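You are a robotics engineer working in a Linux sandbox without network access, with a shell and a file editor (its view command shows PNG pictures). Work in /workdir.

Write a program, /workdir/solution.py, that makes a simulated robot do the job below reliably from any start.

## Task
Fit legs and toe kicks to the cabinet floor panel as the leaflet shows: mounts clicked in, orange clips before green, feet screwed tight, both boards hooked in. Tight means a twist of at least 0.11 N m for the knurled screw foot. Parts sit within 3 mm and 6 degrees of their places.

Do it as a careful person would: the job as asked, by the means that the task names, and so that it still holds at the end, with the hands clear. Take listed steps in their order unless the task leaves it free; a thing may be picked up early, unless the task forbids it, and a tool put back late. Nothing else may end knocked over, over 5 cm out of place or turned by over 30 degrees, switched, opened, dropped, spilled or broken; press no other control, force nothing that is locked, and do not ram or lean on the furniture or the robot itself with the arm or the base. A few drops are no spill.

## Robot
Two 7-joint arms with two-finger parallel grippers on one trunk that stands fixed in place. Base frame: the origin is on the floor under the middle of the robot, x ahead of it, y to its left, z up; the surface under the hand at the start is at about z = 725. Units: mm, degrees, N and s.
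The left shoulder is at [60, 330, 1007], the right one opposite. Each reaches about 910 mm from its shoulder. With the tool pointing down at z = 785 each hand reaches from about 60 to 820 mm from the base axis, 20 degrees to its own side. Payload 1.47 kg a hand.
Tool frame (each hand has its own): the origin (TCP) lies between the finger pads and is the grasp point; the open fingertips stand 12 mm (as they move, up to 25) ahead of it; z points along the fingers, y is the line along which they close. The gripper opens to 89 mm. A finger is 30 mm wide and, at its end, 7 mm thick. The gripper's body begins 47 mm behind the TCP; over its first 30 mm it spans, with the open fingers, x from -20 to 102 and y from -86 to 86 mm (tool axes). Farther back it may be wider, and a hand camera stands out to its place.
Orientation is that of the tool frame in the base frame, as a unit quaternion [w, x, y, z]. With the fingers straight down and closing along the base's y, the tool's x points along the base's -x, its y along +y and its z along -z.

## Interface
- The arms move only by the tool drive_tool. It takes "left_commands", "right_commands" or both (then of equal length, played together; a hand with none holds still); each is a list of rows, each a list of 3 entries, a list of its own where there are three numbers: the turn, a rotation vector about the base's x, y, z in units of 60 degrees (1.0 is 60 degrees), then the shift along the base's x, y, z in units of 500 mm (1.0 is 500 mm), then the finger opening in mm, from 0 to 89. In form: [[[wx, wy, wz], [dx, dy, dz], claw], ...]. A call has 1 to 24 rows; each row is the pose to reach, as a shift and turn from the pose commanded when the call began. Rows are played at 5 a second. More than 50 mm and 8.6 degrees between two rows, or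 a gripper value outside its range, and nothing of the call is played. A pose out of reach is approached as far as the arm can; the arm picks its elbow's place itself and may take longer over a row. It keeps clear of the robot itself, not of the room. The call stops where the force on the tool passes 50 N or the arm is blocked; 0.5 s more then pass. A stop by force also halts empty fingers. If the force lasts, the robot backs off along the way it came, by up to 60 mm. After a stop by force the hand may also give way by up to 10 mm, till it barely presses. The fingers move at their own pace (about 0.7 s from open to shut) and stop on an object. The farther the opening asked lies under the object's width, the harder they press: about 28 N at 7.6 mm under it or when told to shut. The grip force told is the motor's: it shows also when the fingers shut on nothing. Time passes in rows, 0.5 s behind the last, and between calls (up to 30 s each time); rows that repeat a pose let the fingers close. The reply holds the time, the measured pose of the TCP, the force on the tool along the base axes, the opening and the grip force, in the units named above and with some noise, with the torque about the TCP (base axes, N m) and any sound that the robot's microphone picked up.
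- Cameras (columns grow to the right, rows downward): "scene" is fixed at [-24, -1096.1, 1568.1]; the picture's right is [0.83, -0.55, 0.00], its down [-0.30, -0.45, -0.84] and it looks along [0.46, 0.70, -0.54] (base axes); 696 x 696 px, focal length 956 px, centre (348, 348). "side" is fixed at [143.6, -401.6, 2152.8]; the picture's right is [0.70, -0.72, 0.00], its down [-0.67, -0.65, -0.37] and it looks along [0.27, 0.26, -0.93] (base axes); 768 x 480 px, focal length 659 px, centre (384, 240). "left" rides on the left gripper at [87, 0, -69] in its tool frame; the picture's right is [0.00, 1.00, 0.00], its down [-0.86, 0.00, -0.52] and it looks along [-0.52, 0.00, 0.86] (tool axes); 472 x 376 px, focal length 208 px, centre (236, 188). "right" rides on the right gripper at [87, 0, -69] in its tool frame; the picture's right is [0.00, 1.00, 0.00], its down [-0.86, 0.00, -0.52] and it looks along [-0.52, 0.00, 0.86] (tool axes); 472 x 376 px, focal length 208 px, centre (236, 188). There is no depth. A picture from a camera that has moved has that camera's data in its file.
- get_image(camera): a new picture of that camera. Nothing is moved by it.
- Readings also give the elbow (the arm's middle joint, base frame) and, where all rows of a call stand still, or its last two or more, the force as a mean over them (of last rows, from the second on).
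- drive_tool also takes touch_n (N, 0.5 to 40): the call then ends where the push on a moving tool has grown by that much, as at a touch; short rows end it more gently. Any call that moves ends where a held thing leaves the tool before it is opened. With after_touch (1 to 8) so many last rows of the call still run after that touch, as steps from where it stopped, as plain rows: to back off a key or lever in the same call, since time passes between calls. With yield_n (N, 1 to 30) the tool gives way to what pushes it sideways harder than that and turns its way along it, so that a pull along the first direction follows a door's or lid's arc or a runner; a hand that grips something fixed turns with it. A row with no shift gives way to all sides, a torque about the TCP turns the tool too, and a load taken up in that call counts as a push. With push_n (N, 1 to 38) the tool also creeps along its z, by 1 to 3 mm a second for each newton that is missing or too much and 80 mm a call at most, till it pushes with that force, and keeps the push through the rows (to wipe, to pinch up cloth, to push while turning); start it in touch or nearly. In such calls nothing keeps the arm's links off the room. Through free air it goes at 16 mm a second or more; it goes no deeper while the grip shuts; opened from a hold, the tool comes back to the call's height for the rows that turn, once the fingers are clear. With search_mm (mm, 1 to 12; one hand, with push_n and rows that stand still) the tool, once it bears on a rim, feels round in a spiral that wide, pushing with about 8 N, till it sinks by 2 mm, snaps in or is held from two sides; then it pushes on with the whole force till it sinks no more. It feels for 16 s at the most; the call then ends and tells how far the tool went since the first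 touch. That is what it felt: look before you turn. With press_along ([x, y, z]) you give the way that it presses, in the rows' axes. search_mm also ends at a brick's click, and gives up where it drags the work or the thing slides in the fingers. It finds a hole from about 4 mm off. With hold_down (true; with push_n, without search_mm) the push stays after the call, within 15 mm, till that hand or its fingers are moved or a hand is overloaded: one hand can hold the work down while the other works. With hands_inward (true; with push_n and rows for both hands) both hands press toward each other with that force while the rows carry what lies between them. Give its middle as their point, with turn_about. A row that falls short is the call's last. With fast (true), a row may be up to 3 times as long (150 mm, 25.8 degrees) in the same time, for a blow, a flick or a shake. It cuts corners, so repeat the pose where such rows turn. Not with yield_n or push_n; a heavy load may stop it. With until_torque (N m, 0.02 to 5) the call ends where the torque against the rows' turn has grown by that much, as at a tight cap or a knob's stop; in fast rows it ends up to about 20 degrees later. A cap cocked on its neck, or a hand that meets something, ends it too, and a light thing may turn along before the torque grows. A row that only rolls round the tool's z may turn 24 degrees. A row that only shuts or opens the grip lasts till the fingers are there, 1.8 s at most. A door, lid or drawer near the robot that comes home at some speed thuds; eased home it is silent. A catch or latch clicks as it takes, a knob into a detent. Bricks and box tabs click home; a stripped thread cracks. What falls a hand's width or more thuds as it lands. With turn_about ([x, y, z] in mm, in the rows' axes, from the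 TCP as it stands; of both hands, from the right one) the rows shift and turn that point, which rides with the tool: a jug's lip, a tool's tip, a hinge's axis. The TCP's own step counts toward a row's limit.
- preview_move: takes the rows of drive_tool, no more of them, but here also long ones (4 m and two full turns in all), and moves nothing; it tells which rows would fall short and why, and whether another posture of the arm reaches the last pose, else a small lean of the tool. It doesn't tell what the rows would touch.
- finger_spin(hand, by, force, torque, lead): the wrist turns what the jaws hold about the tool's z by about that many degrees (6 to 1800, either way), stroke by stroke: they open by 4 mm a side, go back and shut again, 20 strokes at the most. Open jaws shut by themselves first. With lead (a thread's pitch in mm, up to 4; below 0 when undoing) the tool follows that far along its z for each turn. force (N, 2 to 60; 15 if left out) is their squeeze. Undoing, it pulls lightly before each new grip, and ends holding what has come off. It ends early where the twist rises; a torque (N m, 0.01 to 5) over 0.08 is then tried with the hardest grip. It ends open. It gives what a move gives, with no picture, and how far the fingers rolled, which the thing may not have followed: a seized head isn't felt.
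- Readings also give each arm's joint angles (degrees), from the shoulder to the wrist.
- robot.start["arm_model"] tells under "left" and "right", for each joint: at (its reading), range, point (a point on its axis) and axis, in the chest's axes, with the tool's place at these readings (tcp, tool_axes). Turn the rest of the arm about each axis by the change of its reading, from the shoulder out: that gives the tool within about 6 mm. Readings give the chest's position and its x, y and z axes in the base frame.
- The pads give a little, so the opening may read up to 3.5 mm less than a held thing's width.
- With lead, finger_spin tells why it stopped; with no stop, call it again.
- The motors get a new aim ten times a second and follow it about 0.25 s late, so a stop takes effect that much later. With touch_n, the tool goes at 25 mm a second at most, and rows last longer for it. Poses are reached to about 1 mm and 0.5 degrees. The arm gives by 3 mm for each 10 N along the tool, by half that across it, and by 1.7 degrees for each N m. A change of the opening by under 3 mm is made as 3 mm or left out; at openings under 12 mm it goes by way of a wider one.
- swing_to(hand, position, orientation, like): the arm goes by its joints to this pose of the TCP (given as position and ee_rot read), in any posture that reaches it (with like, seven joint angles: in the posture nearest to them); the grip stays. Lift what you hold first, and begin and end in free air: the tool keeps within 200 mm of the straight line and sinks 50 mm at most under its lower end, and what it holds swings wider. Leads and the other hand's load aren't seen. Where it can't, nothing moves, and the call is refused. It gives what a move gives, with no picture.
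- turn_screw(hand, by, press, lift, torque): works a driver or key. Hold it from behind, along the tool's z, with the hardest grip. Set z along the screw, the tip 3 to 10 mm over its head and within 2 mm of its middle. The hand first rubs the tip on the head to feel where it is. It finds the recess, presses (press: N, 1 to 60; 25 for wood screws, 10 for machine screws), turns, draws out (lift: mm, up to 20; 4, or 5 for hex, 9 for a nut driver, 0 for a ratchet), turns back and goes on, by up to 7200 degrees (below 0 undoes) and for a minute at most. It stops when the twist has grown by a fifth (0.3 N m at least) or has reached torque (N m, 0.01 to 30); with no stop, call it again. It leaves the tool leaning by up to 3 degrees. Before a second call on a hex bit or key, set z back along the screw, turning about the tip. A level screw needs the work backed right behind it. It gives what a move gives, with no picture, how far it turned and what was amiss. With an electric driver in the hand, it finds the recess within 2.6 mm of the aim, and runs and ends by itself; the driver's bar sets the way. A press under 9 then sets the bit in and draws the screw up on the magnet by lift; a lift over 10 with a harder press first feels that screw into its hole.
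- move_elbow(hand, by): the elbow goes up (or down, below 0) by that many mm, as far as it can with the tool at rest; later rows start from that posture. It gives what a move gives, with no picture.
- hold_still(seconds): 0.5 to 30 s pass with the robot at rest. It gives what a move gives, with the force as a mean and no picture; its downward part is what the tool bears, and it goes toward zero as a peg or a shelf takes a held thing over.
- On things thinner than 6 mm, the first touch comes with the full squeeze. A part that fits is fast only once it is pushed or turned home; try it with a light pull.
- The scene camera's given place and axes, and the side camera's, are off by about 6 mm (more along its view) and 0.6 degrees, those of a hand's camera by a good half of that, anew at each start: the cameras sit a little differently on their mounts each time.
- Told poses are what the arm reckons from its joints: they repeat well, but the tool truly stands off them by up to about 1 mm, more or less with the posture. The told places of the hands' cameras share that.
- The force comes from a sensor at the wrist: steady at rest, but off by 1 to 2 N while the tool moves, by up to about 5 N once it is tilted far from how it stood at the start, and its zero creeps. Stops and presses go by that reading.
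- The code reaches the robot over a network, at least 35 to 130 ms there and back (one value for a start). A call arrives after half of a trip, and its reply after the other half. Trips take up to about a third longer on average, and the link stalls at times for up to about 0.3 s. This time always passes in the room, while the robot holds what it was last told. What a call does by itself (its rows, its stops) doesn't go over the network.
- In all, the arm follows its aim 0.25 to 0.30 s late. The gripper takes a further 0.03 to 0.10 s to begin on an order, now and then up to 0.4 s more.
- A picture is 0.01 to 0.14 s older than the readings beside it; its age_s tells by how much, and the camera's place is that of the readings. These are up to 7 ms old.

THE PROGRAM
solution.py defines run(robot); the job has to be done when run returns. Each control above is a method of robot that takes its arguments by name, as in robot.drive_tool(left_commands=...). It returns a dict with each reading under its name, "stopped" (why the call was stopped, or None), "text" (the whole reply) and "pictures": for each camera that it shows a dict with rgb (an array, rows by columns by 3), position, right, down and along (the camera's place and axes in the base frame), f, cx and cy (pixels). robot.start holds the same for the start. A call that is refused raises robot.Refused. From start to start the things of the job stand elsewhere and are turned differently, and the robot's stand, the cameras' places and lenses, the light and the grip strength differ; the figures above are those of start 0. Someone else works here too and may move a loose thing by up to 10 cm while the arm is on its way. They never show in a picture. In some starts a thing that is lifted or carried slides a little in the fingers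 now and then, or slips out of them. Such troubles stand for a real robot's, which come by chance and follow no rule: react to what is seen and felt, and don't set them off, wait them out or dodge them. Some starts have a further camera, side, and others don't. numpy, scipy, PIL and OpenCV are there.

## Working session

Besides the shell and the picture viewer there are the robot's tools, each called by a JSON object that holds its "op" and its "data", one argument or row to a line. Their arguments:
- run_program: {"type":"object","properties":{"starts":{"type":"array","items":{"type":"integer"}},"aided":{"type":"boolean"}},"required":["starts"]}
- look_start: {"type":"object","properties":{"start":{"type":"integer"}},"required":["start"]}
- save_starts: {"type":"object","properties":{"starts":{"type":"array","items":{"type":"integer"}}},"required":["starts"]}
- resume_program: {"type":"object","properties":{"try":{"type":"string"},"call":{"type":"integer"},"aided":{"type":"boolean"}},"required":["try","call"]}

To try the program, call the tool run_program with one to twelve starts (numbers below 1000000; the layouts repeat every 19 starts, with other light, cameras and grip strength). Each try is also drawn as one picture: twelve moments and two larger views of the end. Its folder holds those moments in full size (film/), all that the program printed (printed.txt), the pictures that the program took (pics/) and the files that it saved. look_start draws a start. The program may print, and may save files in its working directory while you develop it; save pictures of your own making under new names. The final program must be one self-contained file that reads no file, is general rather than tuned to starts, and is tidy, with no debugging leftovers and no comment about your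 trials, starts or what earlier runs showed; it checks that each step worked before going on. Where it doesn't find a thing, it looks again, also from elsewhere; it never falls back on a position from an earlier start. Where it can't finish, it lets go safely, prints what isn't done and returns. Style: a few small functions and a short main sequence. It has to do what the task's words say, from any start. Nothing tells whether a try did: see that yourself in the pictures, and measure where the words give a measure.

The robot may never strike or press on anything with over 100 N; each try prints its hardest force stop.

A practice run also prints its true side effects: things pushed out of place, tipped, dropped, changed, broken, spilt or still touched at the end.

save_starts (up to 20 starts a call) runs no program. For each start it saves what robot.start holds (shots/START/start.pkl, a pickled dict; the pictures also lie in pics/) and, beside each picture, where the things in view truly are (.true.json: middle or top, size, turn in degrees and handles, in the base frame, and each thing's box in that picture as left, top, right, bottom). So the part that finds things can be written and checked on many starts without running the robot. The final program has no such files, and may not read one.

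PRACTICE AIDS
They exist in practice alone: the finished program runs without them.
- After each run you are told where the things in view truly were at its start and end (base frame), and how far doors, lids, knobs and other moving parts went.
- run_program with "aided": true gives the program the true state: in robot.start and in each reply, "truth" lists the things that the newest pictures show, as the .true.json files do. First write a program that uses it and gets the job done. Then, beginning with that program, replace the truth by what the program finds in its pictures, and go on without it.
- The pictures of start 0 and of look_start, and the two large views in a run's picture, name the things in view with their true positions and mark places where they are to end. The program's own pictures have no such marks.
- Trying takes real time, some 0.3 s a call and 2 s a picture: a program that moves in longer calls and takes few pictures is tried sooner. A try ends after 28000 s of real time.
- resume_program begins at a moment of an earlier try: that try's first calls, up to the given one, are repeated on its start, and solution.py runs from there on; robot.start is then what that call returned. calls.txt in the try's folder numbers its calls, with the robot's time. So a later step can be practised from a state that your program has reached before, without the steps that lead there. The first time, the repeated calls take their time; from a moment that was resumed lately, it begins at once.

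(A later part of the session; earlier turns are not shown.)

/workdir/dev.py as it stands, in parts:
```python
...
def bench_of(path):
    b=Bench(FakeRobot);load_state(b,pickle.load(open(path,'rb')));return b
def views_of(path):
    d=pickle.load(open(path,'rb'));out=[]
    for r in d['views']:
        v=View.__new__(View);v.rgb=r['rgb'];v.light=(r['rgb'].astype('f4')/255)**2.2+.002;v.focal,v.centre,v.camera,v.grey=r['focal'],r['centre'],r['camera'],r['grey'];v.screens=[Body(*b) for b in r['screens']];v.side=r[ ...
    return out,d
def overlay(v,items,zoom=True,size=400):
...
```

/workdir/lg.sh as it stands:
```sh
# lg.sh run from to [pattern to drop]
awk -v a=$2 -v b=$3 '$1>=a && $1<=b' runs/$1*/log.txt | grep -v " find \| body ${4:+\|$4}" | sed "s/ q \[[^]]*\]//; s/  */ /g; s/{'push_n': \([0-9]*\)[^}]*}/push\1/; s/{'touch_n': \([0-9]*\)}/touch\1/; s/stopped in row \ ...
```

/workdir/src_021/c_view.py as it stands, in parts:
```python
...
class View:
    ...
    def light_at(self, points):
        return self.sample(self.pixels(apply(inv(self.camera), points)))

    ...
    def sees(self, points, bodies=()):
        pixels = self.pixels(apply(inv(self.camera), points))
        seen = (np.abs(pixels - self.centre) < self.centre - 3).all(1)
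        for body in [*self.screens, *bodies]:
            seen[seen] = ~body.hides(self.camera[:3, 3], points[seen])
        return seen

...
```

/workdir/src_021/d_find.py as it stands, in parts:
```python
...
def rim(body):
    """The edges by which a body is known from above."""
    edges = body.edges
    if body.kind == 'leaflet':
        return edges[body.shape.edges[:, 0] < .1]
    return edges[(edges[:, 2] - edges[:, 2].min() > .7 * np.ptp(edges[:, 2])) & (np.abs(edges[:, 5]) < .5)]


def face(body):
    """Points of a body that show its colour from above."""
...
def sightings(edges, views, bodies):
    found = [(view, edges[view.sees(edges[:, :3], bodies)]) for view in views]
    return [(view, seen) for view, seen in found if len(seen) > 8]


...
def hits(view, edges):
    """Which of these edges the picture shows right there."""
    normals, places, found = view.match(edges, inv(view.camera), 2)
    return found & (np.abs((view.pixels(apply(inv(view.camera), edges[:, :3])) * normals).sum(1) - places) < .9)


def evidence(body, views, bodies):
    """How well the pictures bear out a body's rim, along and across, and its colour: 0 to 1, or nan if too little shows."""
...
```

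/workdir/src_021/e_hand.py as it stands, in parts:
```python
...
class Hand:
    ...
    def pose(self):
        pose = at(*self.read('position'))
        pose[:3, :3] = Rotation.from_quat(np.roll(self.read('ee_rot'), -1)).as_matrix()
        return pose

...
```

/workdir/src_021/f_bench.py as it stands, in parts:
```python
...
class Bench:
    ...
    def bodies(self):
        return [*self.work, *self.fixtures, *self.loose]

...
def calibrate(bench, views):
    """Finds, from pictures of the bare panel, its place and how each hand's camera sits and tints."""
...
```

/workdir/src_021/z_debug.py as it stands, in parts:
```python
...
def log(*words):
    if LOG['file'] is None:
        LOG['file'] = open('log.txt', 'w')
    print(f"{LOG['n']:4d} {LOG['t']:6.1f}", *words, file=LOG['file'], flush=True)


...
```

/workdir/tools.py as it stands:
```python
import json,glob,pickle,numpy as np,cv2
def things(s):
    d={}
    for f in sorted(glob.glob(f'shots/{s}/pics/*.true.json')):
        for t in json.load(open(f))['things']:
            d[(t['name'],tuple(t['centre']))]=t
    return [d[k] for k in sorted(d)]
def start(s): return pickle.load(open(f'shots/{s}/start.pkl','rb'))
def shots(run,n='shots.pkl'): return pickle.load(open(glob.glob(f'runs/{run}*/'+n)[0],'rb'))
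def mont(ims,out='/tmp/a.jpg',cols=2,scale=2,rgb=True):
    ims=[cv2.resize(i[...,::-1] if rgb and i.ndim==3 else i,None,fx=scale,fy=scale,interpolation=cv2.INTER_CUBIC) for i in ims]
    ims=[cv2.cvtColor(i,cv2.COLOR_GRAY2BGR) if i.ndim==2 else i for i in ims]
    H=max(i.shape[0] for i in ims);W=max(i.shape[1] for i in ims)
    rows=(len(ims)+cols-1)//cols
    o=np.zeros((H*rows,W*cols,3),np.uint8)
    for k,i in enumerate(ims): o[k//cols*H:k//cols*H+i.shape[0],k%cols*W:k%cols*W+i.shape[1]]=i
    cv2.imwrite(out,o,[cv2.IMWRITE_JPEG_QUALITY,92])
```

```bash
cd /workdir && sh lg.sh 021_start94 192 481 'around\|slide\|route' | head -220
```

```text
 192 269.2 panel [0.18 -0.11 -0.47 0.15 0.38 0.04] 139 0.98
 192 269.2 AFTER mount [0.22 -0.15 0. 0. 0. 0.57] [0.8 0.82 1.19]
 193 275.4 . l 12 [450.3 462.6 1000.] F [0.8 -0.7 0.] T [0.12 0.11 0.03] o 50.0 
 194 276.7 . l 0 swing [450.4 462.3 1000.] F [0.7 -0.8 -0.2] T [0.13 0.09 0.03] o 50.0 
 195 276.7 MOVE 4 leg [468.3 108.9 725. 25.6 0.] right 0 30 0 0.0
 196 281.5 . r 15 [468.4 108.9 876.3] F [0.9 -0.2 0.3] T [0.03 0.11 0.] o 39.9 
 199 283.5 . r 1 [468.3 109.6 876.] F [0.6 -0.2 0.1] T [0.01 0.08 0.01] o 39.9 
 200 284.3 . r 1 touch5 [468.5 109.6 876.1] F [0.5 -0.2 -0.1] T [0.03 0.08 0.] o 39.9 
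 203 286.4 . r 1 [468.4 109.7 876.1] F [0.5 -0.1 0.] T [0.01 0.07 0.01] o 39.9 
 204 290.8 . r 19 touch5 [468.1 109. 782.8] F [0.5 -0.2 0.1] T [0.04 0.07 0.02] o 39.9 
 205 291.7 . r 1 [468.2 108.9 784.2] F [0.8 -0.3 0.3] T [0.03 0.07 0.02] o 30.0 
 205 291.7 picked [-0.44 0.43 -0.43 0.15 0.39 -0.18]
 207 292.8 hold [0.47 -0.27 0. 0.16 0.17 -0.03] 110 0.79
 208 295.3 . r 1 [467.7 109.1 795.7] F [0.4 -0.2 -0.8] T [0.04 0.05 0.02] o 30.0 
 209 296.5 . r 3 [521. 84.8 803.8] F [0. 0.3 -1.1] T [-0.04 0.02 0.01] o 30.0 
 212 301.2 . r 13 [644.5 -138. 828.3] F [0.3 0. -1.] T [-0.02 0.05 0.] o 30.0 
 215 303.8 . r 3 [660.5 -189.3 838.5] F [0.1 0.1 -0.7] T [0. 0.02 0.01] o 30.0 
 217 304.9 panel [0.02 0.54 -0.26 -0.04 0.16 0.13] 107 0.99
 217 304.9 host [0.17 -0.05 0. 0. 0. 0.03]
 218 306.1 . r 1 [661.7 -190.5 838.1] F [0.3 -0.1 -0.8] T [0.01 0.06 0.01] o 30.0 
 219 310.1 . r 17 touch10 [661.5 -189.3 804.6] F [-0.6 -0.1 0.5] T [-0.01 0.03 0.02] o 30.0 STOP17: the force on the tool change 
 219 310.1 PECK leg 0 IN 0.4 [-0.35 -0.33 0.11 0.22 0.27] right 0
 220 311.1 . r 1 [661.5 -189.3 804.6] F [0.3 0. 0.3] T [-0.01 0.05 0.01] o 39.9 
 221 311.9 . r 0 swing [661.5 -189.3 808.8] F [0.4 -0.3 0.1] T [0.05 0.07 0.] o 39.9 
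 222 313.3 . r 4 [661.5 -189.5 885.6] F [0.2 -0.3 0.] T [0.04 0.02 0.] o 39.9 
 224 314.4 panel [0.16 0.03 -0.15 -0.07 0.2 0.04] 173 0.97
 224 314.4 AFTER leg [0.17 -0.04 0. 0. 0. 2.43] [0.55 0.85 0.]
 224 314.4 MISHAP the leg does not show in its seat
 226 316.5 . r 1 [661.4 -189.6 885.2] F [0.2 -0.2 0.2] T [0.02 0.02 0.] o 49.1 
 227 317.3 . r 0 swing [661.3 -189.3 889.2] F [0.3 -0.1 0.1] T [0.02 0.04 0.] o 49.1 
 228 319.9 . r 9 [449.4 -462.2 999.9] F [0.3 -0.2 0.4] T [0.04 0.06 0.01] o 49.1 
 229 320.7 . r 0 swing [449.9 -461.8 999.9] F [0.3 -0.3 0.3] T [0.05 0.06 0.02] o 49.1 
 231 322.4 . l 5 [400.7 300.2 979.8] F [1. -0.9 -0.2] T [0.15 0.15 0.03] o 50.0 
 235 325.1 . l 4 [531.1 300.8 979.9] F [0.9 -1.1 -0.3] T [0.17 0.1 0.06] o 50.0 
 239 327.7 . l 4 [661. 301. 980.5] F [1.1 -1.2 -0.6] T [0.17 0.08 0.08] o 50.0 
 243 331.4 . l 6 [660.8 51.1 980.1] F [1.1 -1. -0.5] T [0.15 0.1 0.08] o 50.0 
 247 334.7 . l 4 [530.2 50.3 980.2] F [0.6 -0.9 -0.4] T [0.14 0.06 0.05] o 50.0 
 251 337.4 . l 4 [400.8 50.3 980.1] F [0.7 -0.5 -0.5] T [0.08 0.08 0.01] o 50.0 
 254 340.8 . l 0 swing [450.3 462.5 999.5] F [0.5 -0.9 -0.1] T [0.14 0.06 0.04] o 50.0 
 256 341.8 . r 2 [400.9 -499. 980.1] F [0.2 -0.1 0.3] T [0. 0.05 0.03] o 49.1 
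 260 344.3 . r 4 [531.6 -499.8 980.7] F [0.5 -0.2 -0.1] T [0.01 0.04 0.02] o 49.1 
 264 347.1 . r 4 [660.7 -499.5 979.3] F [0.5 0. 0.1] T [0.01 0.07 0.01] o 49.1 
 268 350.1 . r 6 [660.6 -249.5 980.5] F [0.6 -0.6 0.6] T [0.06 0.12 0.06] o 49.1 
 272 352.6 . r 4 [529.4 -249.2 979.4] F [0.5 -0.5 0.] T [0.07 0.07 0.04] o 49.1 
 276 355.3 . r 4 [400.7 -249.5 979.6] F [0.3 -0.6 0.4] T [0.05 0.06 0.04] o 49.1 
 279 388.8 . r 0 swing [449.6 -460.7 1000.] F [0.7 -0.1 0.5] T [0.01 0.12 0.01] o 49.1 
 280 388.8 MOVE 4 leg [779. 277.8 725. 60.2 0.] left 10 30 None 5.3
 281 393.8 . l 11 [776.4 279.2 880.4] F [0. -0.8 -0.2] T [0.14 0.01 0.01] o 39.9 
 284 396.6 . l 1 [776.9 278.7 879.3] F [-0.1 -0.9 0.5] T [0.15 0. 0.02] o 39.9 
 285 397.4 . l 1 touch5 [777.2 278.7 878.7] F [0. -0.7 0.] T [0.12 0. 0.01] o 39.9 
 288 399.5 . l 1 [777.1 278.8 878.6] F [0.2 -0.8 0.1] T [0.15 0.03 0.02] o 39.9 
 289 403.9 . l 19 touch5 [777. 278.9 784.6] F [-0.1 -0.7 -0.2] T [0.1 -0.01 0.02] o 39.9 
 290 404.9 . l 1 [777. 278.9 785.] F [0.1 -1. 0.5] T [0.1 -0.02 0.02] o 30.0 
 290 404.9 picked [-0.22 0.38 0.98 -0.2 -0.34 0.22]
 292 405.9 hold [0.86 0.47 -0. -0.01 0.17 -0.01] 114 0.73
 293 408.2 . l 1 [777. 279.5 796.7] F [0. -0.6 -0.8] T [0.1 0.01 0.] o 30.0 
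 294 412.1 . l 16 [570.5 117.1 796.3] F [-0.3 -0.8 -1.2] T [0.13 -0.03 0.01] o 30.0 
 297 415.1 . l 5 touch4 [571.6 116.5 785.3] F [-0.6 -0.5 0.3] T [0.1 -0.06 0.01] o 30.0 STOP4: touch
 297 415.1 SETDOWN 0.3 0
 298 416.1 . l 1 [570.9 117.2 785.1] F [-0.4 -0.3 0.] T [0.07 -0.07 0.] o 39.9 
 299 416.9 . l 0 swing [570.6 116.9 788.5] F [-0.6 -0.4 0.] T [0.06 -0.08 0.] o 40.3 
 300 418.5 . l 5 [570.9 117.1 879.4] F [-0.3 -0.7 -0.1] T [0.11 -0.07 0.01] o 39.9 
 301 424.2 . l 13 [449.7 462.3 1000.] F [0.6 -0.9 -0.3] T [0.14 0.07 0.03] o 39.9 
 302 425.3 . l 0 swing [450. 462.8 999.4] F [0.6 -0.7 -0.1] T [0.12 0.08 0.03] o 39.9 
 303 425.3 MOVE 4 leg [570.4 115.5 725. 0. 0.] right 0 30 270 0.2
 304 430.5 . r 16 [571.7 115.5 876.4] F [0.5 0.1 0.6] T [-0.01 0.05 0.] o 39.9 
 307 433.4 . r 1 [570.6 113.6 875.9] F [0.5 0.1 0.1] T [-0.02 0.07 0.03] o 39.9 
 308 434.2 . r 1 touch5 [570.6 113.7 876.] F [0.5 0.1 0.1] T [-0.03 0.07 0.02] o 39.9 
 311 436.2 . r 1 [570.6 113.7 876.] F [0.3 -0.1 0.] T [0. 0.05 0.02] o 39.9 
 312 440.7 . r 19 touch5 [571. 113.5 783.4] F [0.7 -0.1 0.4] T [0.01 0.08 0.01] o 39.9 
 313 441.7 . r 1 [571. 113.5 783.6] F [0.4 -0.1 0.7] T [0.01 0.08 0.02] o 30.0 
 313 441.7 picked [-0.91 -0.13 0.17 0. 0. 0.26]
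 315 442.7 hold [0.2 -0.23 0. 0.05 0.09 0.02] 107 0.65
 316 444.8 . r 1 [570.2 113.3 793.6] F [-0.3 -0.5 -1.6] T [0.05 -0.01 0.03] o 30.0 
 317 448.8 . r 17 [646.6 -137.2 831.4] F [0.1 1.6 2.7] T [0.09 0.08 -0.02] o 30.0 
 319 449.9 SLID [2.92 0.03 -29.57 0. 3.22 -0.]
 320 453.4 . r 2 [646.2 -138.5 851.2] F [0.5 0.1 -0.9] T [-0.02 0.05 0.01] o 30.0 
 321 454.7 . r 3 [666. -187.3 866.9] F [0. 3.5 -0.9] T [0.28 0.07 -0.06] o 30.0 
 323 455.7 SLID [1.93 -0.01 -1.15 0. -2.82 -0.]
 324 459.2 . r 1 [667.4 -189.9 868.] F [-0.1 3.8 -0.9] T [0.25 0.12 -0.07] o 30.0 
 326 460.2 panel [2.83 1.99 -1.46 -0.16 -0.24 -0.06] 141 0.3
 326 460.2 MISHAP the panel has been moved
 328 462.4 . r 0 swing [667.7 -190. 872.2] F [0.4 1. -1.] T [0.07 0.05 0.] o 30.0 
 331 469.7 . r 19 [515.9 122. 825.6] F [0.6 -0.3 -1.1] T [0.03 0.07 0.] o 30.0 
 334 472.4 . r 5 touch4 [515.5 122.8 813.6] F [0.6 0.1 0.1] T [0.05 0.04 0.02] o 30.0 STOP5: touch
 334 472.4 SETDOWN -0.6 0
 335 473.4 . r 1 [515.5 122.8 813.6] F [0.2 0.1 0.1] T [-0.02 0.03 0.02] o 40.3 
 336 474.2 . r 0 swing [515.5 122.9 818.2] F [0.4 0.1 -0.1] T [-0.02 0.05 0.01] o 40.3 
 337 475.6 . r 3 [514.9 122.9 875.9] F [0.3 0. 0.1] T [-0.01 0.05 0.02] o 40.3 
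 338 479.6 . r 17 [449.6 -462. 999.8] F [0.6 0.1 0.3] T [-0.03 0.1 -0.01] o 40.3 
 339 480.4 . r 0 swing [450.1 -461.6 999.6] F [0.6 0.1 0.1] T [-0.02 0.09 0.] o 40.3 
 341 482.2 . l 5 [399.5 300. 980.2] F [0.6 -0.5 0.3] T [0.08 0.08 0.02] o 39.9 
 345 484.9 . l 4 [530.6 300.5 980.2] F [0.8 -1. -0.2] T [0.14 0.1 0.06] o 40.3 
 349 487.6 . l 4 [660.1 300.2 979.5] F [0.8 -0.9 -0.6] T [0.13 0.06 0.07] o 39.9 
 353 491.3 . l 6 [660.8 50.9 979.8] F [1. -0.9 -0.1] T [0.14 0.12 0.08] o 39.9 
 357 494.6 . l 4 [530.7 49.8 979.9] F [0.8 -0.8 0.] T [0.12 0.12 0.05] o 39.9 
 361 497.2 . l 4 [400.6 50.6 979.9] F [0.4 -0.8 0.] T [0.12 0.03 0.04] o 40.3 
 364 500.5 . l 0 swing [449.9 462.2 1000.1] F [0.9 -0.8 0.1] T [0.12 0.11 0.03] o 39.9 
 366 501.6 . r 2 [399.4 -499. 979.6] F [0.3 0.2 0.2] T [-0.04 0.07 0.] o 40.3 
 370 504.1 . r 4 [531.1 -500.1 981.1] F [0.9 -0.4 0.] T [0.04 0.08 0.04] o 40.3 
 374 506.7 . r 4 [660.8 -499.5 979.6] F [1. -0.2 0.6] T [0.02 0.16 0.02] o 40.3 
 378 510.4 . r 6 [660.5 -250.8 980.1] F [0.9 -0.2 0.1] T [0.01 0.13 0.02] o 40.3 
 382 513.0 . r 4 [529.6 -250.8 980.4] F [0.5 0.1 0.5] T [-0.02 0.09 0.01] o 40.3 
 386 515.6 . r 4 [400.2 -249.3 979.3] F [0.6 0.4 0.] T [-0.06 0.09 -0.02] o 40.3 
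 389 549.1 . r 0 swing [449.5 -461.1 1000.] F [0.4 0.1 0.1] T [-0.02 0.05 0.] o 40.3 
 391 551.5 . l 5 [482.9 320.7 907.2] F [0.9 -1. -0.3] T [0.15 0.09 0.07] o 39.9 
 395 554.9 . l 4 [483.3 478.9 906.6] F [0.9 -0.9 -0.1] T [0.13 0.12 0.07] o 39.9 
 397 555.9 STRAY leg [503. 400.] [522.8 475.6 800.3 94.5 4.4] [526. 474. 847.] 0.34
 399 571.1 . l 4 [445.7 355. 979.3] F [0.7 -0.7 -0.1] T [0.11 0.1 0.03] o 39.9 
 403 573.8 . l 5 [635.8 354.9 980.5] F [1.3 -1.1 -0.3] T [0.13 0.11 0.1] o 40.3 
 407 576.5 . l 5 [635.7 165.1 980.] F [1.1 -0.7 -0.6] T [0.11 0.09 0.08] o 39.9 
 411 579.3 . l 5 [445.2 164.2 979.9] F [0.8 -0.4 -0.2] T [0.08 0.12 0.02] o 39.9 
 415 582.2 . l 6 [446.1 -85.9 979.6] F [0.5 -0.8 0.] T [0.14 0.07 0.03] o 39.9 
 419 585.0 . l 5 [635.4 -85.4 980.4] F [1.1 -1.5 -0.1] T [0.19 0.1 0.12] o 40.3 
 422 588.7 . l 0 swing [450.4 462.4 999.9] F [0.6 -0.7 0.2] T [0.12 0.09 0.04] o 39.9 
 424 590.2 . r 4 [446.5 -606.1 979.8] F [0.8 -0.6 0.1] T [0.07 0.11 0.03] o 40.3 
 428 592.9 . r 5 [635. -605.8 980.3] F [0.3 -0.8 0.5] T [0.09 0.07 0.07] o 40.3 
 432 596.5 . r 5 [636.2 -416.4 980.2] F [0.8 -0.5 0.5] T [0.06 0.13 0.05] o 40.3 
 436 599.3 . r 5 [445.6 -416.4 979.9] F [0.6 0.1 0.7] T [-0.01 0.11 0.] o 40.3 
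 440 602.2 . r 6 [445. -165.6 979.6] F [0.5 0. 0.1] T [-0.02 0.07 0.02] o 40.3 
 444 605.0 . r 5 [636. -165.8 979.2] F [0.3 0.1 0.6] T [0.01 0.07 0.01] o 40.3 
 447 614.9 . r 0 swing [450.5 -462.1 999.8] F [0.4 0.1 0.1] T [-0.03 0.06 0.] o 40.3 
 449 618.1 . l 13 [475.4 204.2 979.7] F [0.8 -0.4 0.3] T [0.06 0.1 0.02] o 39.9 
 453 621.5 . l 4 [625.7 204.6 980.8] F [1.2 -0.7 0.5] T [0.07 0.18 0.07] o 39.9 
 457 627.0 . l 19 [624.9 94.4 980.7] F [-0.6 -0.4 -0.2] T [0.04 -0.1 0.04] o 39.9 
 461 629.7 . l 4 [474.9 94.1 980.5] F [-0.2 -0.4 0.2] T [0.07 -0.03 0.] o 39.9 
 464 634.8 . l 0 swing [450.7 462.4 999.8] F [0.6 -0.8 0.1] T [0.13 0.09 0.03] o 39.9 
 466 638.1 . r 13 [475.7 -454.7 980.5] F [0.4 -0.3 0.] T [0.03 0.07 0.] o 40.3 
 470 640.8 . r 4 [625.7 -455.4 980.2] F [0.7 -0.4 0.] T [0.05 0.1 -0.03] o 40.3 
 474 646.5 . r 19 [625.5 -344.8 980.3] F [0.3 -0.1 -0.5] T [0.02 0.04 0.02] o 40.3 
 478 649.0 . r 4 [474.7 -346.1 980.] F [0. 0. -0.2] T [-0.01 0.03 0.01] o 40.3 
 481 660.4 . r 0 swing [450.4 -461.9 999.9] F [0.6 -0.2 0.2] T [0.02 0.09 0.01] o 40.3 
 481 660.4 Traceback (most recent call last):
 481 660.4 end real 1280 cpu 203
```

```bash
cd /workdir && cat v3.py v4.py; grep -n " find leg\| body " runs/021_start94/log.txt | cut -c1-200 | head -90; python3 v3.py 021_start94 224
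```

```text
from dev import *
# v3.py run n..: any saved picture, zoomed round its part
run=glob.glob(f'runs/{sys.argv[1]}*')[0];ims=[]
for n in sys.argv[2:]:
    V,d=views_of([f for f in glob.glob(f'{run}/*{int(n):04d}.pkl') if 'state' not in f][0]);v=V[0]
    b=Body(*d['part']) if 'part' in d else Body(d['held'][0],d['pose']@d['held'][1]) if 'held' in d else None
    items=[(b.edges[v.sees(b.edges[:,:3],[b])],(0,255,0))] if b else []
    ims.append(overlay(v,items,zoom=bool(items),size=480))
mont(ims,cols=3,scale=1)
from dev import *
# v4.py run file view,view..: whole pictures with the last state's bodies laid over
run=glob.glob(f'runs/{sys.argv[1]}*')[0];ims=[]
for a in sys.argv[2:]:
    n,ks=a.split(':');f=[f for f in glob.glob(f'{run}/*{int(n):04d}.pkl') if 'state' not in f][0];V,d=views_of(f)
    st=min([s for s in glob.glob(f'{run}/state*.pkl') if int(s[-8:-4])>=int(n)]+sorted(glob.glob(f'{run}/state*.pkl'))[-1:]);b=bench_of(st)
    for k in ks.split(','):
        v=V[int(k)];items=[(rim(B),(0,255,0)) for B in b.bodies if B.kind!='next bay']
        ims.append(overlay(v,items,zoom=False,size=480))
mont(ims,cols=3,scale=1)
30:  79   79.5 find leg [(0.96, 779.0, 278.0), (0.91, 683.0, 332.0), (0.91, 713.0, 192.0), (0.89, 468.0, 109.0), (0.52, 683.0, 312.0), (0.34, 911.0, 66.0)]
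36:  79   79.5 body panel [589.7 -99.6 725.    0.    0. ] [ 590. -100.  734.]
37:  79   79.5 body leaflet [824.6  12.7 725.   -0.5  30. ] [905.  12. 863.]
38:  79   79.5 body stand [ 576.6  279.5  725.  -179.     0. ] [577. 280. 735.]
39:  79   79.5 body stand [ 598.4 -487.1  725.     0.8    0. ] [ 598. -487.  735.]
40:  79   79.5 body next bay [589.7 405.4 725.    0.    0. ] [590. 480. 762.]
41:  79   79.5 body long board [ 576.6  279.5  729.  -179.     0. ] [577. 272. 779.]
42:  79   79.5 body short board [ 598.4 -487.1  728.6    0.8    0. ] [ 598. -479.  779.]
43:  79   79.5 body leg [779.  277.9 725.   59.9   0. ] [779. 278. 772.]
44:  79   79.5 body leg [683.2 331.5 725.    9.1   0. ] [683. 332. 772.]
45:  79   79.5 body leg [713.5 192.1 725.   54.8   0. ] [713. 192. 772.]
46:  79   79.5 body leg [468.3 108.9 725.   25.6   0. ] [468. 109. 772.]
47:  79   79.5 body mount [638.7 172.3 725.   71.7   0. ] [639. 172. 740.]
48:  79   79.5 body mount [557.8 104.9 725.   76.5   0. ] [558. 105. 740.]
49:  79   79.5 body mount [416.  -43.6 725.   15.6   0. ] [416. -44. 740.]
50:  79   79.5 body mount [432.5 192.7 725.    1.6   0. ] [433. 193. 740.]
51:  79   79.5 body foot [ 594.7 -352.7  725.    -0.     0. ] [ 595. -353.  744.]
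52:  79   79.5 body foot [ 500.3 -293.5  725.    -0.     0. ] [ 500. -293.  744.]
53:  79   79.5 body foot [ 462. -399.  725.   -0.    0.] [ 462. -399.  744.]
54:  79   79.5 body foot [ 429.1 -301.4  725.    -0.     0. ] [ 429. -301.  744.]
55:  79   79.5 body orange clip [ 681.8 -420.1  725.    31.8    0. ] [ 692. -414.  732.]
56:  79   79.5 body orange clip [ 560.  -601.2  725.   -42.3    0. ] [ 569. -609.  732.]
57:  79   79.5 body green clip [ 715.9 -296.1  725.   -91.2    0. ] [ 716. -308.  732.]
58:  79   79.5 body green clip [ 865.6 -391.3  725.   -36.9    0. ] [ 875. -399.  732.]
253: 278  356.4 find leg [(0.94, 779.0, 278.0), (0.93, 683.0, 332.0), (0.91, 713.0, 192.0), (0.57, 503.0, 400.0), (0.48, 524.0, 398.0), (0.24, 912.0, 63.0)]
258: 278  356.4 body panel [590.4 -99.5 725.    0.1   0. ] [ 590. -100.  734.]
259: 278  356.4 body mount [ 660.5 -189.4  737.     0.1    0. ] [ 660. -189.  752.]
260: 278  356.4 body mount [ 520.5 -189.6  737.     0.1    0. ] [ 520. -190.  752.]
261: 278  356.4 body mount [660.2  -9.4 737.    0.1   0. ] [660.  -9. 752.]
262: 278  356.4 body mount [520.2  -9.6 737.    0.1   0. ] [520. -10. 752.]
263: 278  356.4 body leaflet [824.    7.3 725.   -0.3  30. ] [904.   7. 863.]
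264: 278  356.4 body stand [ 576.6  279.7  725.  -179.     0. ] [577. 280. 735.]
265: 278  356.4 body stand [ 598.3 -487.   725.     0.9    0. ] [ 598. -487.  735.]
266: 278  356.4 body next bay [590.4 405.5 725.    0.    0. ] [590. 480. 762.]
267: 278  356.4 body long board [ 576.6  279.7  729.1 -179.     0. ] [577. 272. 779.]
268: 278  356.4 body short board [ 598.3 -487.   728.7    0.9    0. ] [ 598. -479.  779.]
269: 278  356.4 body leg [779.  277.8 725.   60.2   0. ] [779. 278. 772.]
270: 278  356.4 body leg [683.1 331.7 725.    9.4   0. ] [683. 332. 772.]
271: 278  356.4 body leg [713.4 192.4 725.   54.9   0. ] [713. 192. 772.]
272: 278  356.4 body leg [503.1 400.  725.   84.    0. ] [503. 400. 772.]
273: 278  356.4 body foot [ 594.8 -353.4  725.    -0.     0. ] [ 595. -353.  744.]
274: 278  356.4 body foot [ 499.9 -295.   725.    -0.     0. ] [ 500. -295.  744.]
275: 278  356.4 body foot [ 461.5 -399.4  725.    -0.     0. ] [ 461. -399.  744.]
276: 278  356.4 body foot [ 427.8 -302.   725.    -0.     0. ] [ 428. -302.  744.]
277: 278  356.4 body orange clip [ 681.7 -420.2  725.    31.7    0. ] [ 692. -414.  732.]
278: 278  356.4 body orange clip [ 559.8 -601.1  725.   -42.3    0. ] [ 569. -609.  732.]
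279: 278  356.4 body green clip [ 865.5 -390.9  725.   -36.8    0. ] [ 875. -398.  732.]
280: 278  356.4 body green clip [ 715.8 -296.1  725.   -91.2    0. ] [ 716. -308.  732.]
365: 388  516.6 find leg [(0.86, 515.0, 116.0), (0.85, 683.0, 332.0), (0.84, 713.0, 192.0), (0.44, 682.0, 311.0), (0.36, 910.0, 149.0), (0.25, 912.0, 62.0)]
387: 446  606.0 find leg [(0.9, 713.0, 192.0), (0.51, 684.0, 315.0), (0.2, 696.0, 168.0)]
398: 480  650.0 find leg [(0.92, 713.0, 192.0), (0.48, 684.0, 315.0), (0.39, 662.0, 322.0)]
399: 480  650.0 body panel [ 595.5 -125.6  725.    -1.8    0. ] [ 595. -126.  734.]
400: 480  650.0 body mount [ 662.5 -217.7  737.    -1.8    0. ] [ 663. -218.  752.]
401: 480  650.0 body mount [ 522.6 -213.3  737.    -1.8    0. ] [ 523. -213.  752.]
402: 480  650.0 body mount [668.3 -37.8 737.   -1.8   0. ] [668. -38. 752.]
403: 480  650.0 body mount [528.4 -33.4 737.   -1.8   0. ] [528. -33. 752.]
404: 480  650.0 body leaflet [824.3   7.9 725.   -0.5  30. ] [904.   7. 863.]
405: 480  650.0 body stand [ 576.5  279.7  725.  -179.     0. ] [576. 280. 735.]
406: 480  650.0 body stand [ 598.1 -486.9  725.     0.8    0. ] [ 598. -487.  735.]
407: 480  650.0 body next bay [595.5 379.4 725.    0.    0. ] [595. 454. 762.]
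408: 480  650.0 body long board [ 576.5  279.7  728.4 -179.     0. ] [577. 272. 778.]
409: 480  650.0 body short board [ 598.1 -486.9  728.7    0.8    0. ] [ 598. -479.  779.]
410: 480  650.0 body leg [515.3 116.2 725.    0.7   0. ] [515. 116. 772.]
411: 480  650.0 body leg [682.9 331.7 725.    9.    0. ] [683. 332. 772.]
412: 480  650.0 body leg [713.3 192.1 725.   54.1   0. ] [713. 192. 772.]
413: 480  650.0 body foot [ 461.9 -399.   725.    -0.     0. ] [ 462. -399.  744.]
414: 480  650.0 body foot [ 594.6 -353.3  725.    -0.     0. ] [ 595. -353.  744.]
415: 480  650.0 body foot [ 428.8 -301.5  725.    -0.     0. ] [ 429. -301.  744.]
416: 480  650.0 body foot [ 500.5 -293.7  725.    -0.     0. ] [ 501. -294.  744.]
417: 480  650.0 body orange clip [ 681.5 -420.1  725.    31.6    0. ] [ 692. -414.  732.]
418: 480  650.0 body orange clip [ 559.7 -600.7  725.   -42.3    0. ] [ 569. -609.  732.]
419: 480  650.0 body green clip [ 864.9 -391.4  725.   -36.8    0. ] [ 875. -399.  732.]
420: 480  650.0 body green clip [ 711.4 -328.6  725.    87.9    0. ] [ 712. -316.  732.]
```

View /tmp/a.jpg

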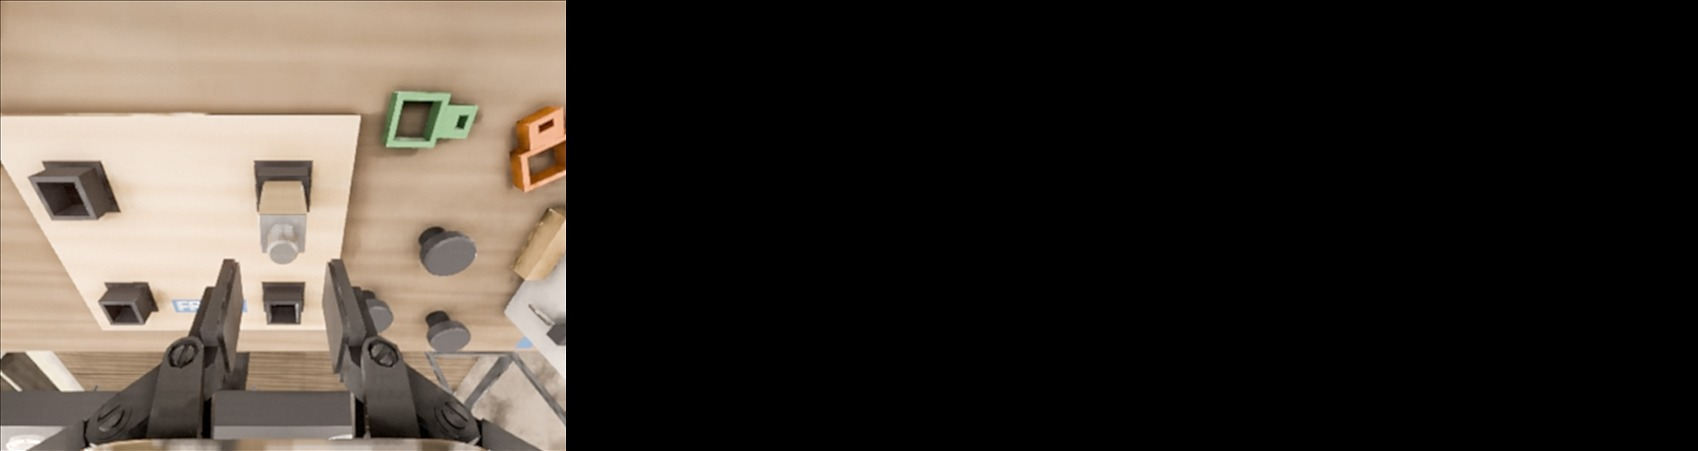

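```bash
cd /workdir && cat > s1.py <<'E'
import re,glob,numpy as np,collections
tint=collections.defaultdict(list)
for f in sorted(glob.glob('runs/0[12][0-9]_start*/log.txt')):
    if int(f[5:8])<17: continue
    for l in open(f):
        m=re.search(r'AFTER ([a-z ]+) \[.*\] \[(.*)\]',l)
        if m: tint[m[1]].append((*map(float,m[2].split()),f[5:17],l.split()[0]))
for k,v in tint.items():
    print(k,len(v),'tint low',[x for x in sorted(v,key=lambda x:x[2])[:6]])
    print('    edges low',[x for x in sorted(v,key=lambda x:np.nan_to_num(x[0]+x[1]))[:5]])
need={'long board':1,'short board':1,'leg':4,'mount':4,'foot':4,'orange clip':2,'green clip':2}
tr=collections.defaultdict(list);fa=collections.defaultdict(list)
for f in sorted(glob.glob('runs/0[12][0-9]_start*/log.txt')):
    if int(f[5:8])<17: continue
    seen=set()
    for l in open(f):
        m=re.search(r'find ([a-z ]+) (\[.*\])',l)
        if m and m[1] in need and m[1] not in seen:
            seen.add(m[1]);v=eval(m[2]);u=[]
            for x in v:
                if all(np.hypot(x[1]-y[1],x[2]-y[2])>32 for y in u):u.append(x)
            n=need[m[1]]
            tr[m[1]]+= [(x[0],f[5:17]) for x in u[:n]];fa[m[1]]+=[(x[0],f[5:17]) for x in u[n:n+1]]
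for k in need: print(k,'true low',sorted(tr[k])[:6],'\n    false high',sorted(fa[k])[::-1][:6])
E
python3 s1.py
```

```text
mount 100 tint low [(0.47, 0.9, 0.56, '021_start94/', '104'), (0.71, 0.9, 0.66, '021_start94/', '129'), (0.55, 0.92, 0.83, '021_start93/', '164'), (0.73, 0.75, 0.85, '021_start93/', '189'), (0.8, 0.92, 1.03, '021_start94/', '164'), (0.63, 0.92, 1.14, '019_start81/', '120')]
    edges low [(0.55, 0.69, 1.67, '019_start83/', '226'), (0.49, 0.84, 1.64, '020_start92/', '139'), (0.47, 0.88, 1.58, '020_start92/', '89'), (0.53, 0.84, 1.63, '020_start92/', '114'), (0.47, 0.9, 0.56, '021_start94/', '104')]
leg 90 tint low [(0.39, 0.39, 0.0, '020_start89/', '492'), (0.55, 0.85, 0.0, '021_start94/', '224'), (0.67, 0.52, 0.11, '021_start103', '310'), (0.52, 0.56, 0.16, '019_start79/', '393'), (0.48, 0.56, 0.22, '021_start99/', '309'), (0.79, 0.9, 0.24, '020_start86/', '470')]
    edges low [(0.39, 0.39, 0.0, '020_start89/', '492'), (0.48, 0.56, 0.22, '021_start99/', '309'), (0.52, 0.56, 0.16, '019_start79/', '393'), (0.67, 0.52, 0.11, '021_start103', '310'), (0.64, 0.56, 0.46, '019_start83/', '289')]
orange clip 42 tint low [(0.68, 0.82, 1.33, '021_start102', '359'), (0.79, 0.71, 1.35, '021_start97/', '499'), (0.7, 0.84, 1.36, '021_start95/', '358'), (0.65, 0.71, 1.37, '021_start96/', '405'), (0.79, 0.7, 1.38, '021_start93/', '387'), (0.92, 0.59, 1.41, '021_start95/', '389')]
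    edges low [(0.5, 0.75, 1.65, '021_start98/', '445'), (0.48, 0.83, 1.89, '021_start99/', '368'), (0.47, 0.88, 1.55, '021_start96/', '371'), (0.65, 0.71, 1.37, '021_start96/', '405'), (0.55, 0.81, 1.78, '020_start87/', '566')]
green clip 42 tint low [(0.87, 0.84, 0.74, '020_start86/', '637'), (0.65, 0.9, 0.85, '020_start88/', '550'), (0.87, 0.86, 0.91, '021_start95/', '479'), (0.54, 0.88, 0.98, '021_start95/', '423'), (0.92, 0.94, 1.0, '020_start88/', '581'), (0.61, 0.87, 1.04, '021_start100', '404')]
    edges low [(0.51, 0.81, 1.08, '021_start99/', '401'), (0.54, 0.88, 0.98, '021_start95/', '423'), (0.65, 0.8, 1.19, '020_start86/', '568'), (0.55, 0.91, 1.32, '020_start85/', '411'), (0.61, 0.87, 1.04, '021_start100', '404')]
foot 70 tint low [(0.3, 0.34, 0.19, '020_start86/', '764'), (0.57, 0.55, 0.63, '021_start93/', '478'), (0.5, 0.52, 0.63, '021_start93/', '573'), (0.47, 0.41, 0.63, '021_start93/', '673'), (0.53, 0.52, 0.78, '021_start93/', '766'), (0.67, 0.55, 1.18, '020_start90/', '779')]
    edges low [(0.3, 0.34, 0.19, '020_start86/', '764'), (0.3, 0.45, 1.59, '020_start91/', '475'), (0.43, 0.38, 1.7, '019_start80/', '676'), (0.4, 0.41, 1.6, '020_start87/', '945'), (0.53, 0.31, 1.73, '020_start85/', '690')]
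long board 16 tint low [(0.96, 0.6, 1.65, '021_start96/', '878'), (0.97, 0.73, 1.67, '021_start102', '869'), (0.97, 0.65, 1.73, '021_start98/', '964'), (0.96, 0.67, 1.81, '020_start88/', '1004'), (0.97, 0.71, 1.86, '021_start100', '855'), (0.96, 0.71, 1.92, '020_start91/', '861')]
    edges low [(0.97, 0.41, 1.99, '021_start93/', '865'), (0.97, 0.47, 1.95, '021_start99/', '844'), (0.97, 0.53, 1.98, '020_start85/', '909'), (0.97, 0.57, 1.98, '021_start101', '884'), (0.96, 0.6, 1.95, '021_start95/', '899')]
short board 16 tint low [(0.97, 0.53, 1.69, '021_start96/', '910'), (0.97, 0.6, 1.76, '021_start102', '901'), (0.96, 0.47, 1.76, '021_start98/', '996'), (0.97, 0.6, 1.83, '021_start100', '887'), (0.96, 0.53, 1.84, '020_start88/', '1033'), (0.94, 0.73, 1.9, '020_start91/', '913')]
    edges low [(0.96, 0.4, 1.93, '021_start95/', '931'), (0.96, 0.47, 1.76, '021_start98/', '996'), (0.97, 0.5, 1.98, '020_start85/', '938'), (0.96, 0.53, 1.84, '020_start88/', '1033'), (0.97, 0.53, 1.69, '021_start96/', '910')]
long board true low [(0.72, '020_start88/'), (0.73, '017_start74/'), (0.75, '019_start79/'), (0.75, '020_start90/'), (0.75, '020_start91/'), (0.76, '017_start70/')] 
    false high [(0.63, '020_start90/'), (0.61, '017_start68/'), (0.59, '017_start71/'), (0.59, '017_start70/'), (0.58, '021_start96/'), (0.56, '020_start87/')]
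short board true low [(0.6, '017_start74/'), (0.63, '020_start92/'), (0.71, '021_start100'), (0.72, '017_start75/'), (0.72, '020_start86/'), (0.72, '021_start99/')] 
    false high [(0.49, '021_start100'), (0.42, '017_start70/'), (0.41, '021_start98/'), (0.41, '019_start77/'), (0.39, '017_start74/'), (0.38, '021_start95/')]
leg true low [(0.63, '017_start70/'), (0.68, '017_start66/'), (0.71, '017_start70/'), (0.73, '017_start68/'), (0.73, '019_start79/'), (0.73, '021_start103')] 
    false high [(0.35, '021_start100'), (0.34, '021_start94/'), (0.33, '017_start74/'), (0.33, '017_start71/'), (0.32, '021_start98/'), (0.31, '020_start89/')]
mount true low [(0.66, '017_start70/'), (0.73, '017_start66/'), (0.73, '019_start83/'), (0.73, '021_start99/'), (0.74, '017_start72/'), (0.74, '017_start74/')] 
    false high [(0.49, '021_start95/'), (0.49, '017_start66/'), (0.48, '017_start76/'), (0.45, '020_start85/'), (0.44, '021_start98/'), (0.41, '017_start71/')]
foot true low [(0.5, '020_start85/'), (0.5, '020_start91/'), (0.51, '020_start85/'), (0.52, '019_start83/'), (0.52, '021_start98/'), (0.53, '017_start68/')] 
    false high [(0.5, '017_start66/'), (0.47, '019_start80/'), (0.45, '020_start88/'), (0.45, '019_start78/'), (0.43, '017_start73/'), (0.42, '021_start98/')]
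orange clip true low [(0.7, '017_start65/'), (0.73, '019_start80/'), (0.77, '019_start80/'), (0.82, '021_start97/'), (0.86, '017_start65/'), (0.86, '017_start74/')] 
    false high []
green clip true low [(0.63, '020_start88/'), (0.76, '021_start95/'), (0.78, '019_start80/'), (0.79, '021_start99/'), (0.8, '017_start76/'), (0.83, '017_start65/')] 
    false high []
```

```bash
cd /workdir && python3 v4.py 021_start94 278:0,1,4,9,10,11
```

```text
(no output)
```

View /tmp/a.jpg

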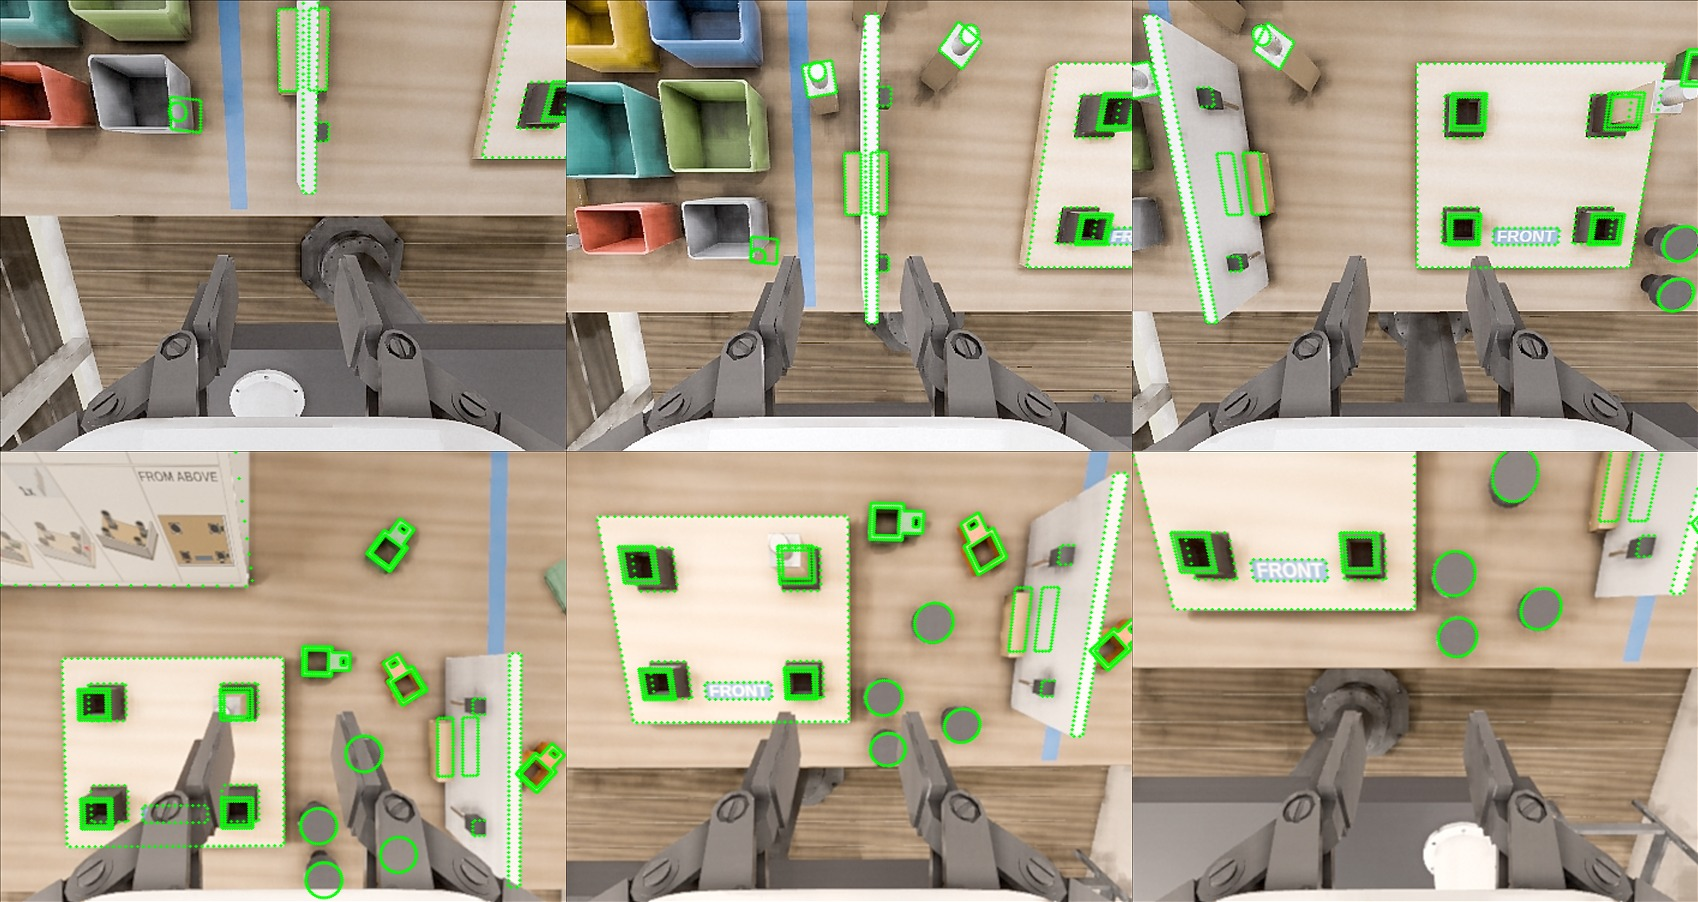

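```bash
cd /workdir && cat dev.py && cat > s2.py <<'E'
from dev import *
import collections
# colour values of the tops of true parts in surveys and after-pictures
vals=collections.defaultdict(list)
def note(tag,body,views,bodies,name):
    pts=face(body);rows=[]
    for v in views:
        s=v.sees(pts,bodies)
        if s.sum()>5:
            r,g,b=np.log(v.light_at(pts[None])[0,s]/v.grey).T
            rows.append(np.c_[np.maximum(abs(r-b),abs(r-g)),g])
    if rows:
        rows=np.vstack(rows);vals[tag,body.kind].append((*np.median(rows,0).round(2),*evidence(body,views,bodies).round(2),name))
for run in sorted(glob.glob('runs/02[01]_start*')):
    sv=glob.glob(run+'/survey*.pkl')[0];V,_=views_of(sv);b=bench_of(sorted(glob.glob(run+'/state*.pkl'))[0])
    for body in b.loose:
        if body.kind in('leg','foot','mount'): note('survey',body,V,[x for x in b.loose if 'board' in x.kind],run[5:])
for k,v in vals.items():
    a=np.array([x[:5] for x in v]);print(k,len(v));print(np.percentile(a,[0,5,25,50,75,95,100],axis=0).round(2))
E
python3 s2.py
```

```text
import glob,time,re,sys
from tools import *
for f in sorted(glob.glob('/workdir/src/*.py')): exec(compile(open(f).read(),f,'exec'))
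def log(*a):
    if VERBOSE[0]: print(*a)
VERBOSE=[0]
def save(*a,**k):pass
def save_state(*a):pass
class FakeRobot:
    start=start(0);Refused=Exception
def bench_of(path):
    b=Bench(FakeRobot);load_state(b,pickle.load(open(path,'rb')));return b
def views_of(path):
    d=pickle.load(open(path,'rb'));out=[]
    for r in d['views']:
        v=View.__new__(View);v.rgb=r['rgb'];v.light=(r['rgb'].astype('f4')/255)**2.2+.002;v.focal,v.centre,v.camera,v.grey=r['focal'],r['centre'],r['camera'],r['grey'];v.screens=[Body(*b) for b in r['screens']];v.side=r['side'];out.append(v)
    return out,d
def overlay(v,items,zoom=True,size=400):
    U=[v.pixels(apply(inv(v.camera),P[:,:3])) for P,c in items]
    if zoom:
        u=U[0] if len(U[0]) else np.array([[0,0],[400,400.]]);c=(u.max(0)+u.min(0))/2;h=max((u.max(0)-u.min(0)).max()/2*1.4,20);k=size/2/h;W=H=size
    else: c=v.centre;k=size/400;W,H=int(v.rgb.shape[1]*k),int(v.rgb.shape[0]*k)
    A=np.array([[k,0,W/2-k*c[0]],[0,k,H/2-k*c[1]]]);w=cv2.warpAffine((255*(v.rgb/255)**.7).astype('u1'),A,(W,H),flags=cv2.INTER_CUBIC)
    for u,(P,col) in zip(U,items):
        for q in u:
            if np.abs(q).max()<2000: cv2.circle(w,tuple((((q-c)*k+[W/2,H/2])*16).astype(int)),16,col,-1,cv2.LINE_AA,4)
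    return w
('survey', 'leg') 76
[[0.03 0.11 0.22 0.15 0.86]
 [0.04 0.6  0.27 0.22 0.9 ]
 [0.06 1.04 0.36 0.34 1.31]
 [0.09 1.16 0.45 0.39 1.48]
 [0.15 1.38 0.53 0.47 1.59]
 [0.25 1.63 0.67 0.64 1.78]
 [0.39 1.71 0.78 0.76 1.94]]
('survey', 'mount') 76
[[ 0.07 -2.35  0.2   0.17  0.23]
 [ 0.09 -1.66  0.26  0.28  0.54]
 [ 0.12 -1.21  0.43  0.4   1.1 ]
 [ 0.18 -1.02  0.5   0.47  1.31]
 [ 0.27 -0.9   0.57  0.58  1.44]
 [ 0.47 -0.57  0.66  0.72  1.63]
 [ 0.54 -0.3   0.82  0.78  1.73]]
('survey', 'foot') 76
[[ 0.07 -1.94  0.12  0.23  0.3 ]
 [ 0.09 -1.31  0.22  0.31  0.36]
 [ 0.12 -1.14  0.35  0.36  1.26]
 [ 0.17 -1.06  0.42  0.42  1.43]
 [ 0.31 -0.97  0.48  0.5   1.55]
 [ 0.49 -0.85  0.62  0.61  1.67]
 [ 0.61 -0.65  0.7   0.68  1.72]]
```

```bash
cd /workdir && cat >> dev.py <<'E'
def survey_of(run):
    V,_=views_of(glob.glob(run+'/survey*.pkl')[0]);b=bench_of(sorted(glob.glob(run+'/state*.pkl'))[0])
    for v in V: v.hand=b.hands[v.side=='right']
    calibrate(b,V)
    return b,V
E
sed -i 's/    sv=glob.glob(run.*$/    b,V=survey_of(run)/' s2.py && python3 s2.py
```

```text
Traceback (most recent call last):
  File "/workdir/s2.py", line 15, in <module>
    b,V=survey_of(run)
        ~~~~~~~~~^^^^^
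  File "/workdir/dev.py", line 31, in survey_of
    calibrate(b,V)
    ~~~~~~~~~^^^^^
  File "/workdir/src/f_bench.py", line 76, in calibrate
    hand.camera, hand.cast = hand.camera @ error(x, hand), np.median(light / light[:, 1:2], 0) / [1.2, 1, .78]
                             ~~~~~~~~~~~~^~~~~~~~~~~~~~~~
ValueError: matmul: Input operand 0 does not have enough dimensions (has 0, gufunc core with signature (n?,k),(k,m?)->(n?,m?) requires 1)
```

```bash
cd /workdir && sed -i 's/^    calibrate(b,V)/    for h in b.hands: h.camera=np.eye(4)\n    calibrate(b,V)/' dev.py && python3 s2.py
```

```text
('survey', 'leg') 76
[[0.03 0.48 0.73 0.76 0.95]
 [0.04 0.88 0.78 0.83 1.45]
 [0.06 1.15 0.86 0.87 1.75]
 [0.08 1.34 0.91 0.91 1.81]
 [0.11 1.53 0.94 0.93 1.87]
 [0.17 1.68 0.96 0.95 1.95]
 [0.26 1.71 0.98 0.97 1.99]]
('survey', 'mount') 76
[[ 0.06 -1.88  0.72  0.77  0.9 ]
 [ 0.07 -1.27  0.79  0.83  1.02]
 [ 0.1  -1.05  0.87  0.88  1.32]
 [ 0.14 -0.92  0.9   0.91  1.44]
 [ 0.2  -0.77  0.93  0.92  1.55]
 [ 0.35 -0.53  0.95  0.93  1.68]
 [ 0.37 -0.31  0.97  0.94  1.76]]
('survey', 'foot') 76
[[ 0.05 -1.97  0.53  0.5   0.8 ]
 [ 0.07 -1.47  0.65  0.56  1.2 ]
 [ 0.09 -1.19  0.69  0.65  1.44]
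 [ 0.14 -1.09  0.71  0.69  1.57]
 [ 0.21 -0.97  0.74  0.73  1.65]
 [ 0.35 -0.82  0.8   0.78  1.76]
 [ 0.41 -0.79  0.83  0.79  1.84]]
```

```bash
cd /workdir && cat > s3.py <<'E'
from dev import *
ims=[]
for run in ['runs/020_start85','runs/020_start91','runs/021_start98']:
    b,V=survey_of(run)
    feet=sorted([x for x in b.loose if x.kind=='foot'],key=lambda f:evidence(f,V,b.bodies[:0])[:2].min())
    f=feet[0];print(run,evidence(f,V,[x for x in b.loose if 'board' in x.kind]).round(2),f.pose[:2,3])
    n=0
    for v,seen in sightings(rim(f),V,[f,*[x for x in b.loose if 'board' in x.kind]]):
        h=hits(v,seen)
        if n<8: ims.append(overlay(v,[(seen,(255,0,0)),(seen[h],(0,255,0))],size=220));n+=1
    ims+=[ims[0]*0]*(8-n)
mont(ims,cols=8,scale=1)
E
python3 s3.py
```

```text
runs/020_start85 [0.7  0.5  1.75] [ 928.85283368 -316.9333041 ]
runs/020_start91 [0.7  0.5  1.48] [ 473.44848323 -500.9794901 ]
runs/021_start98 [0.53 0.73 1.52] [ 777.01880453 -492.49025584]
```

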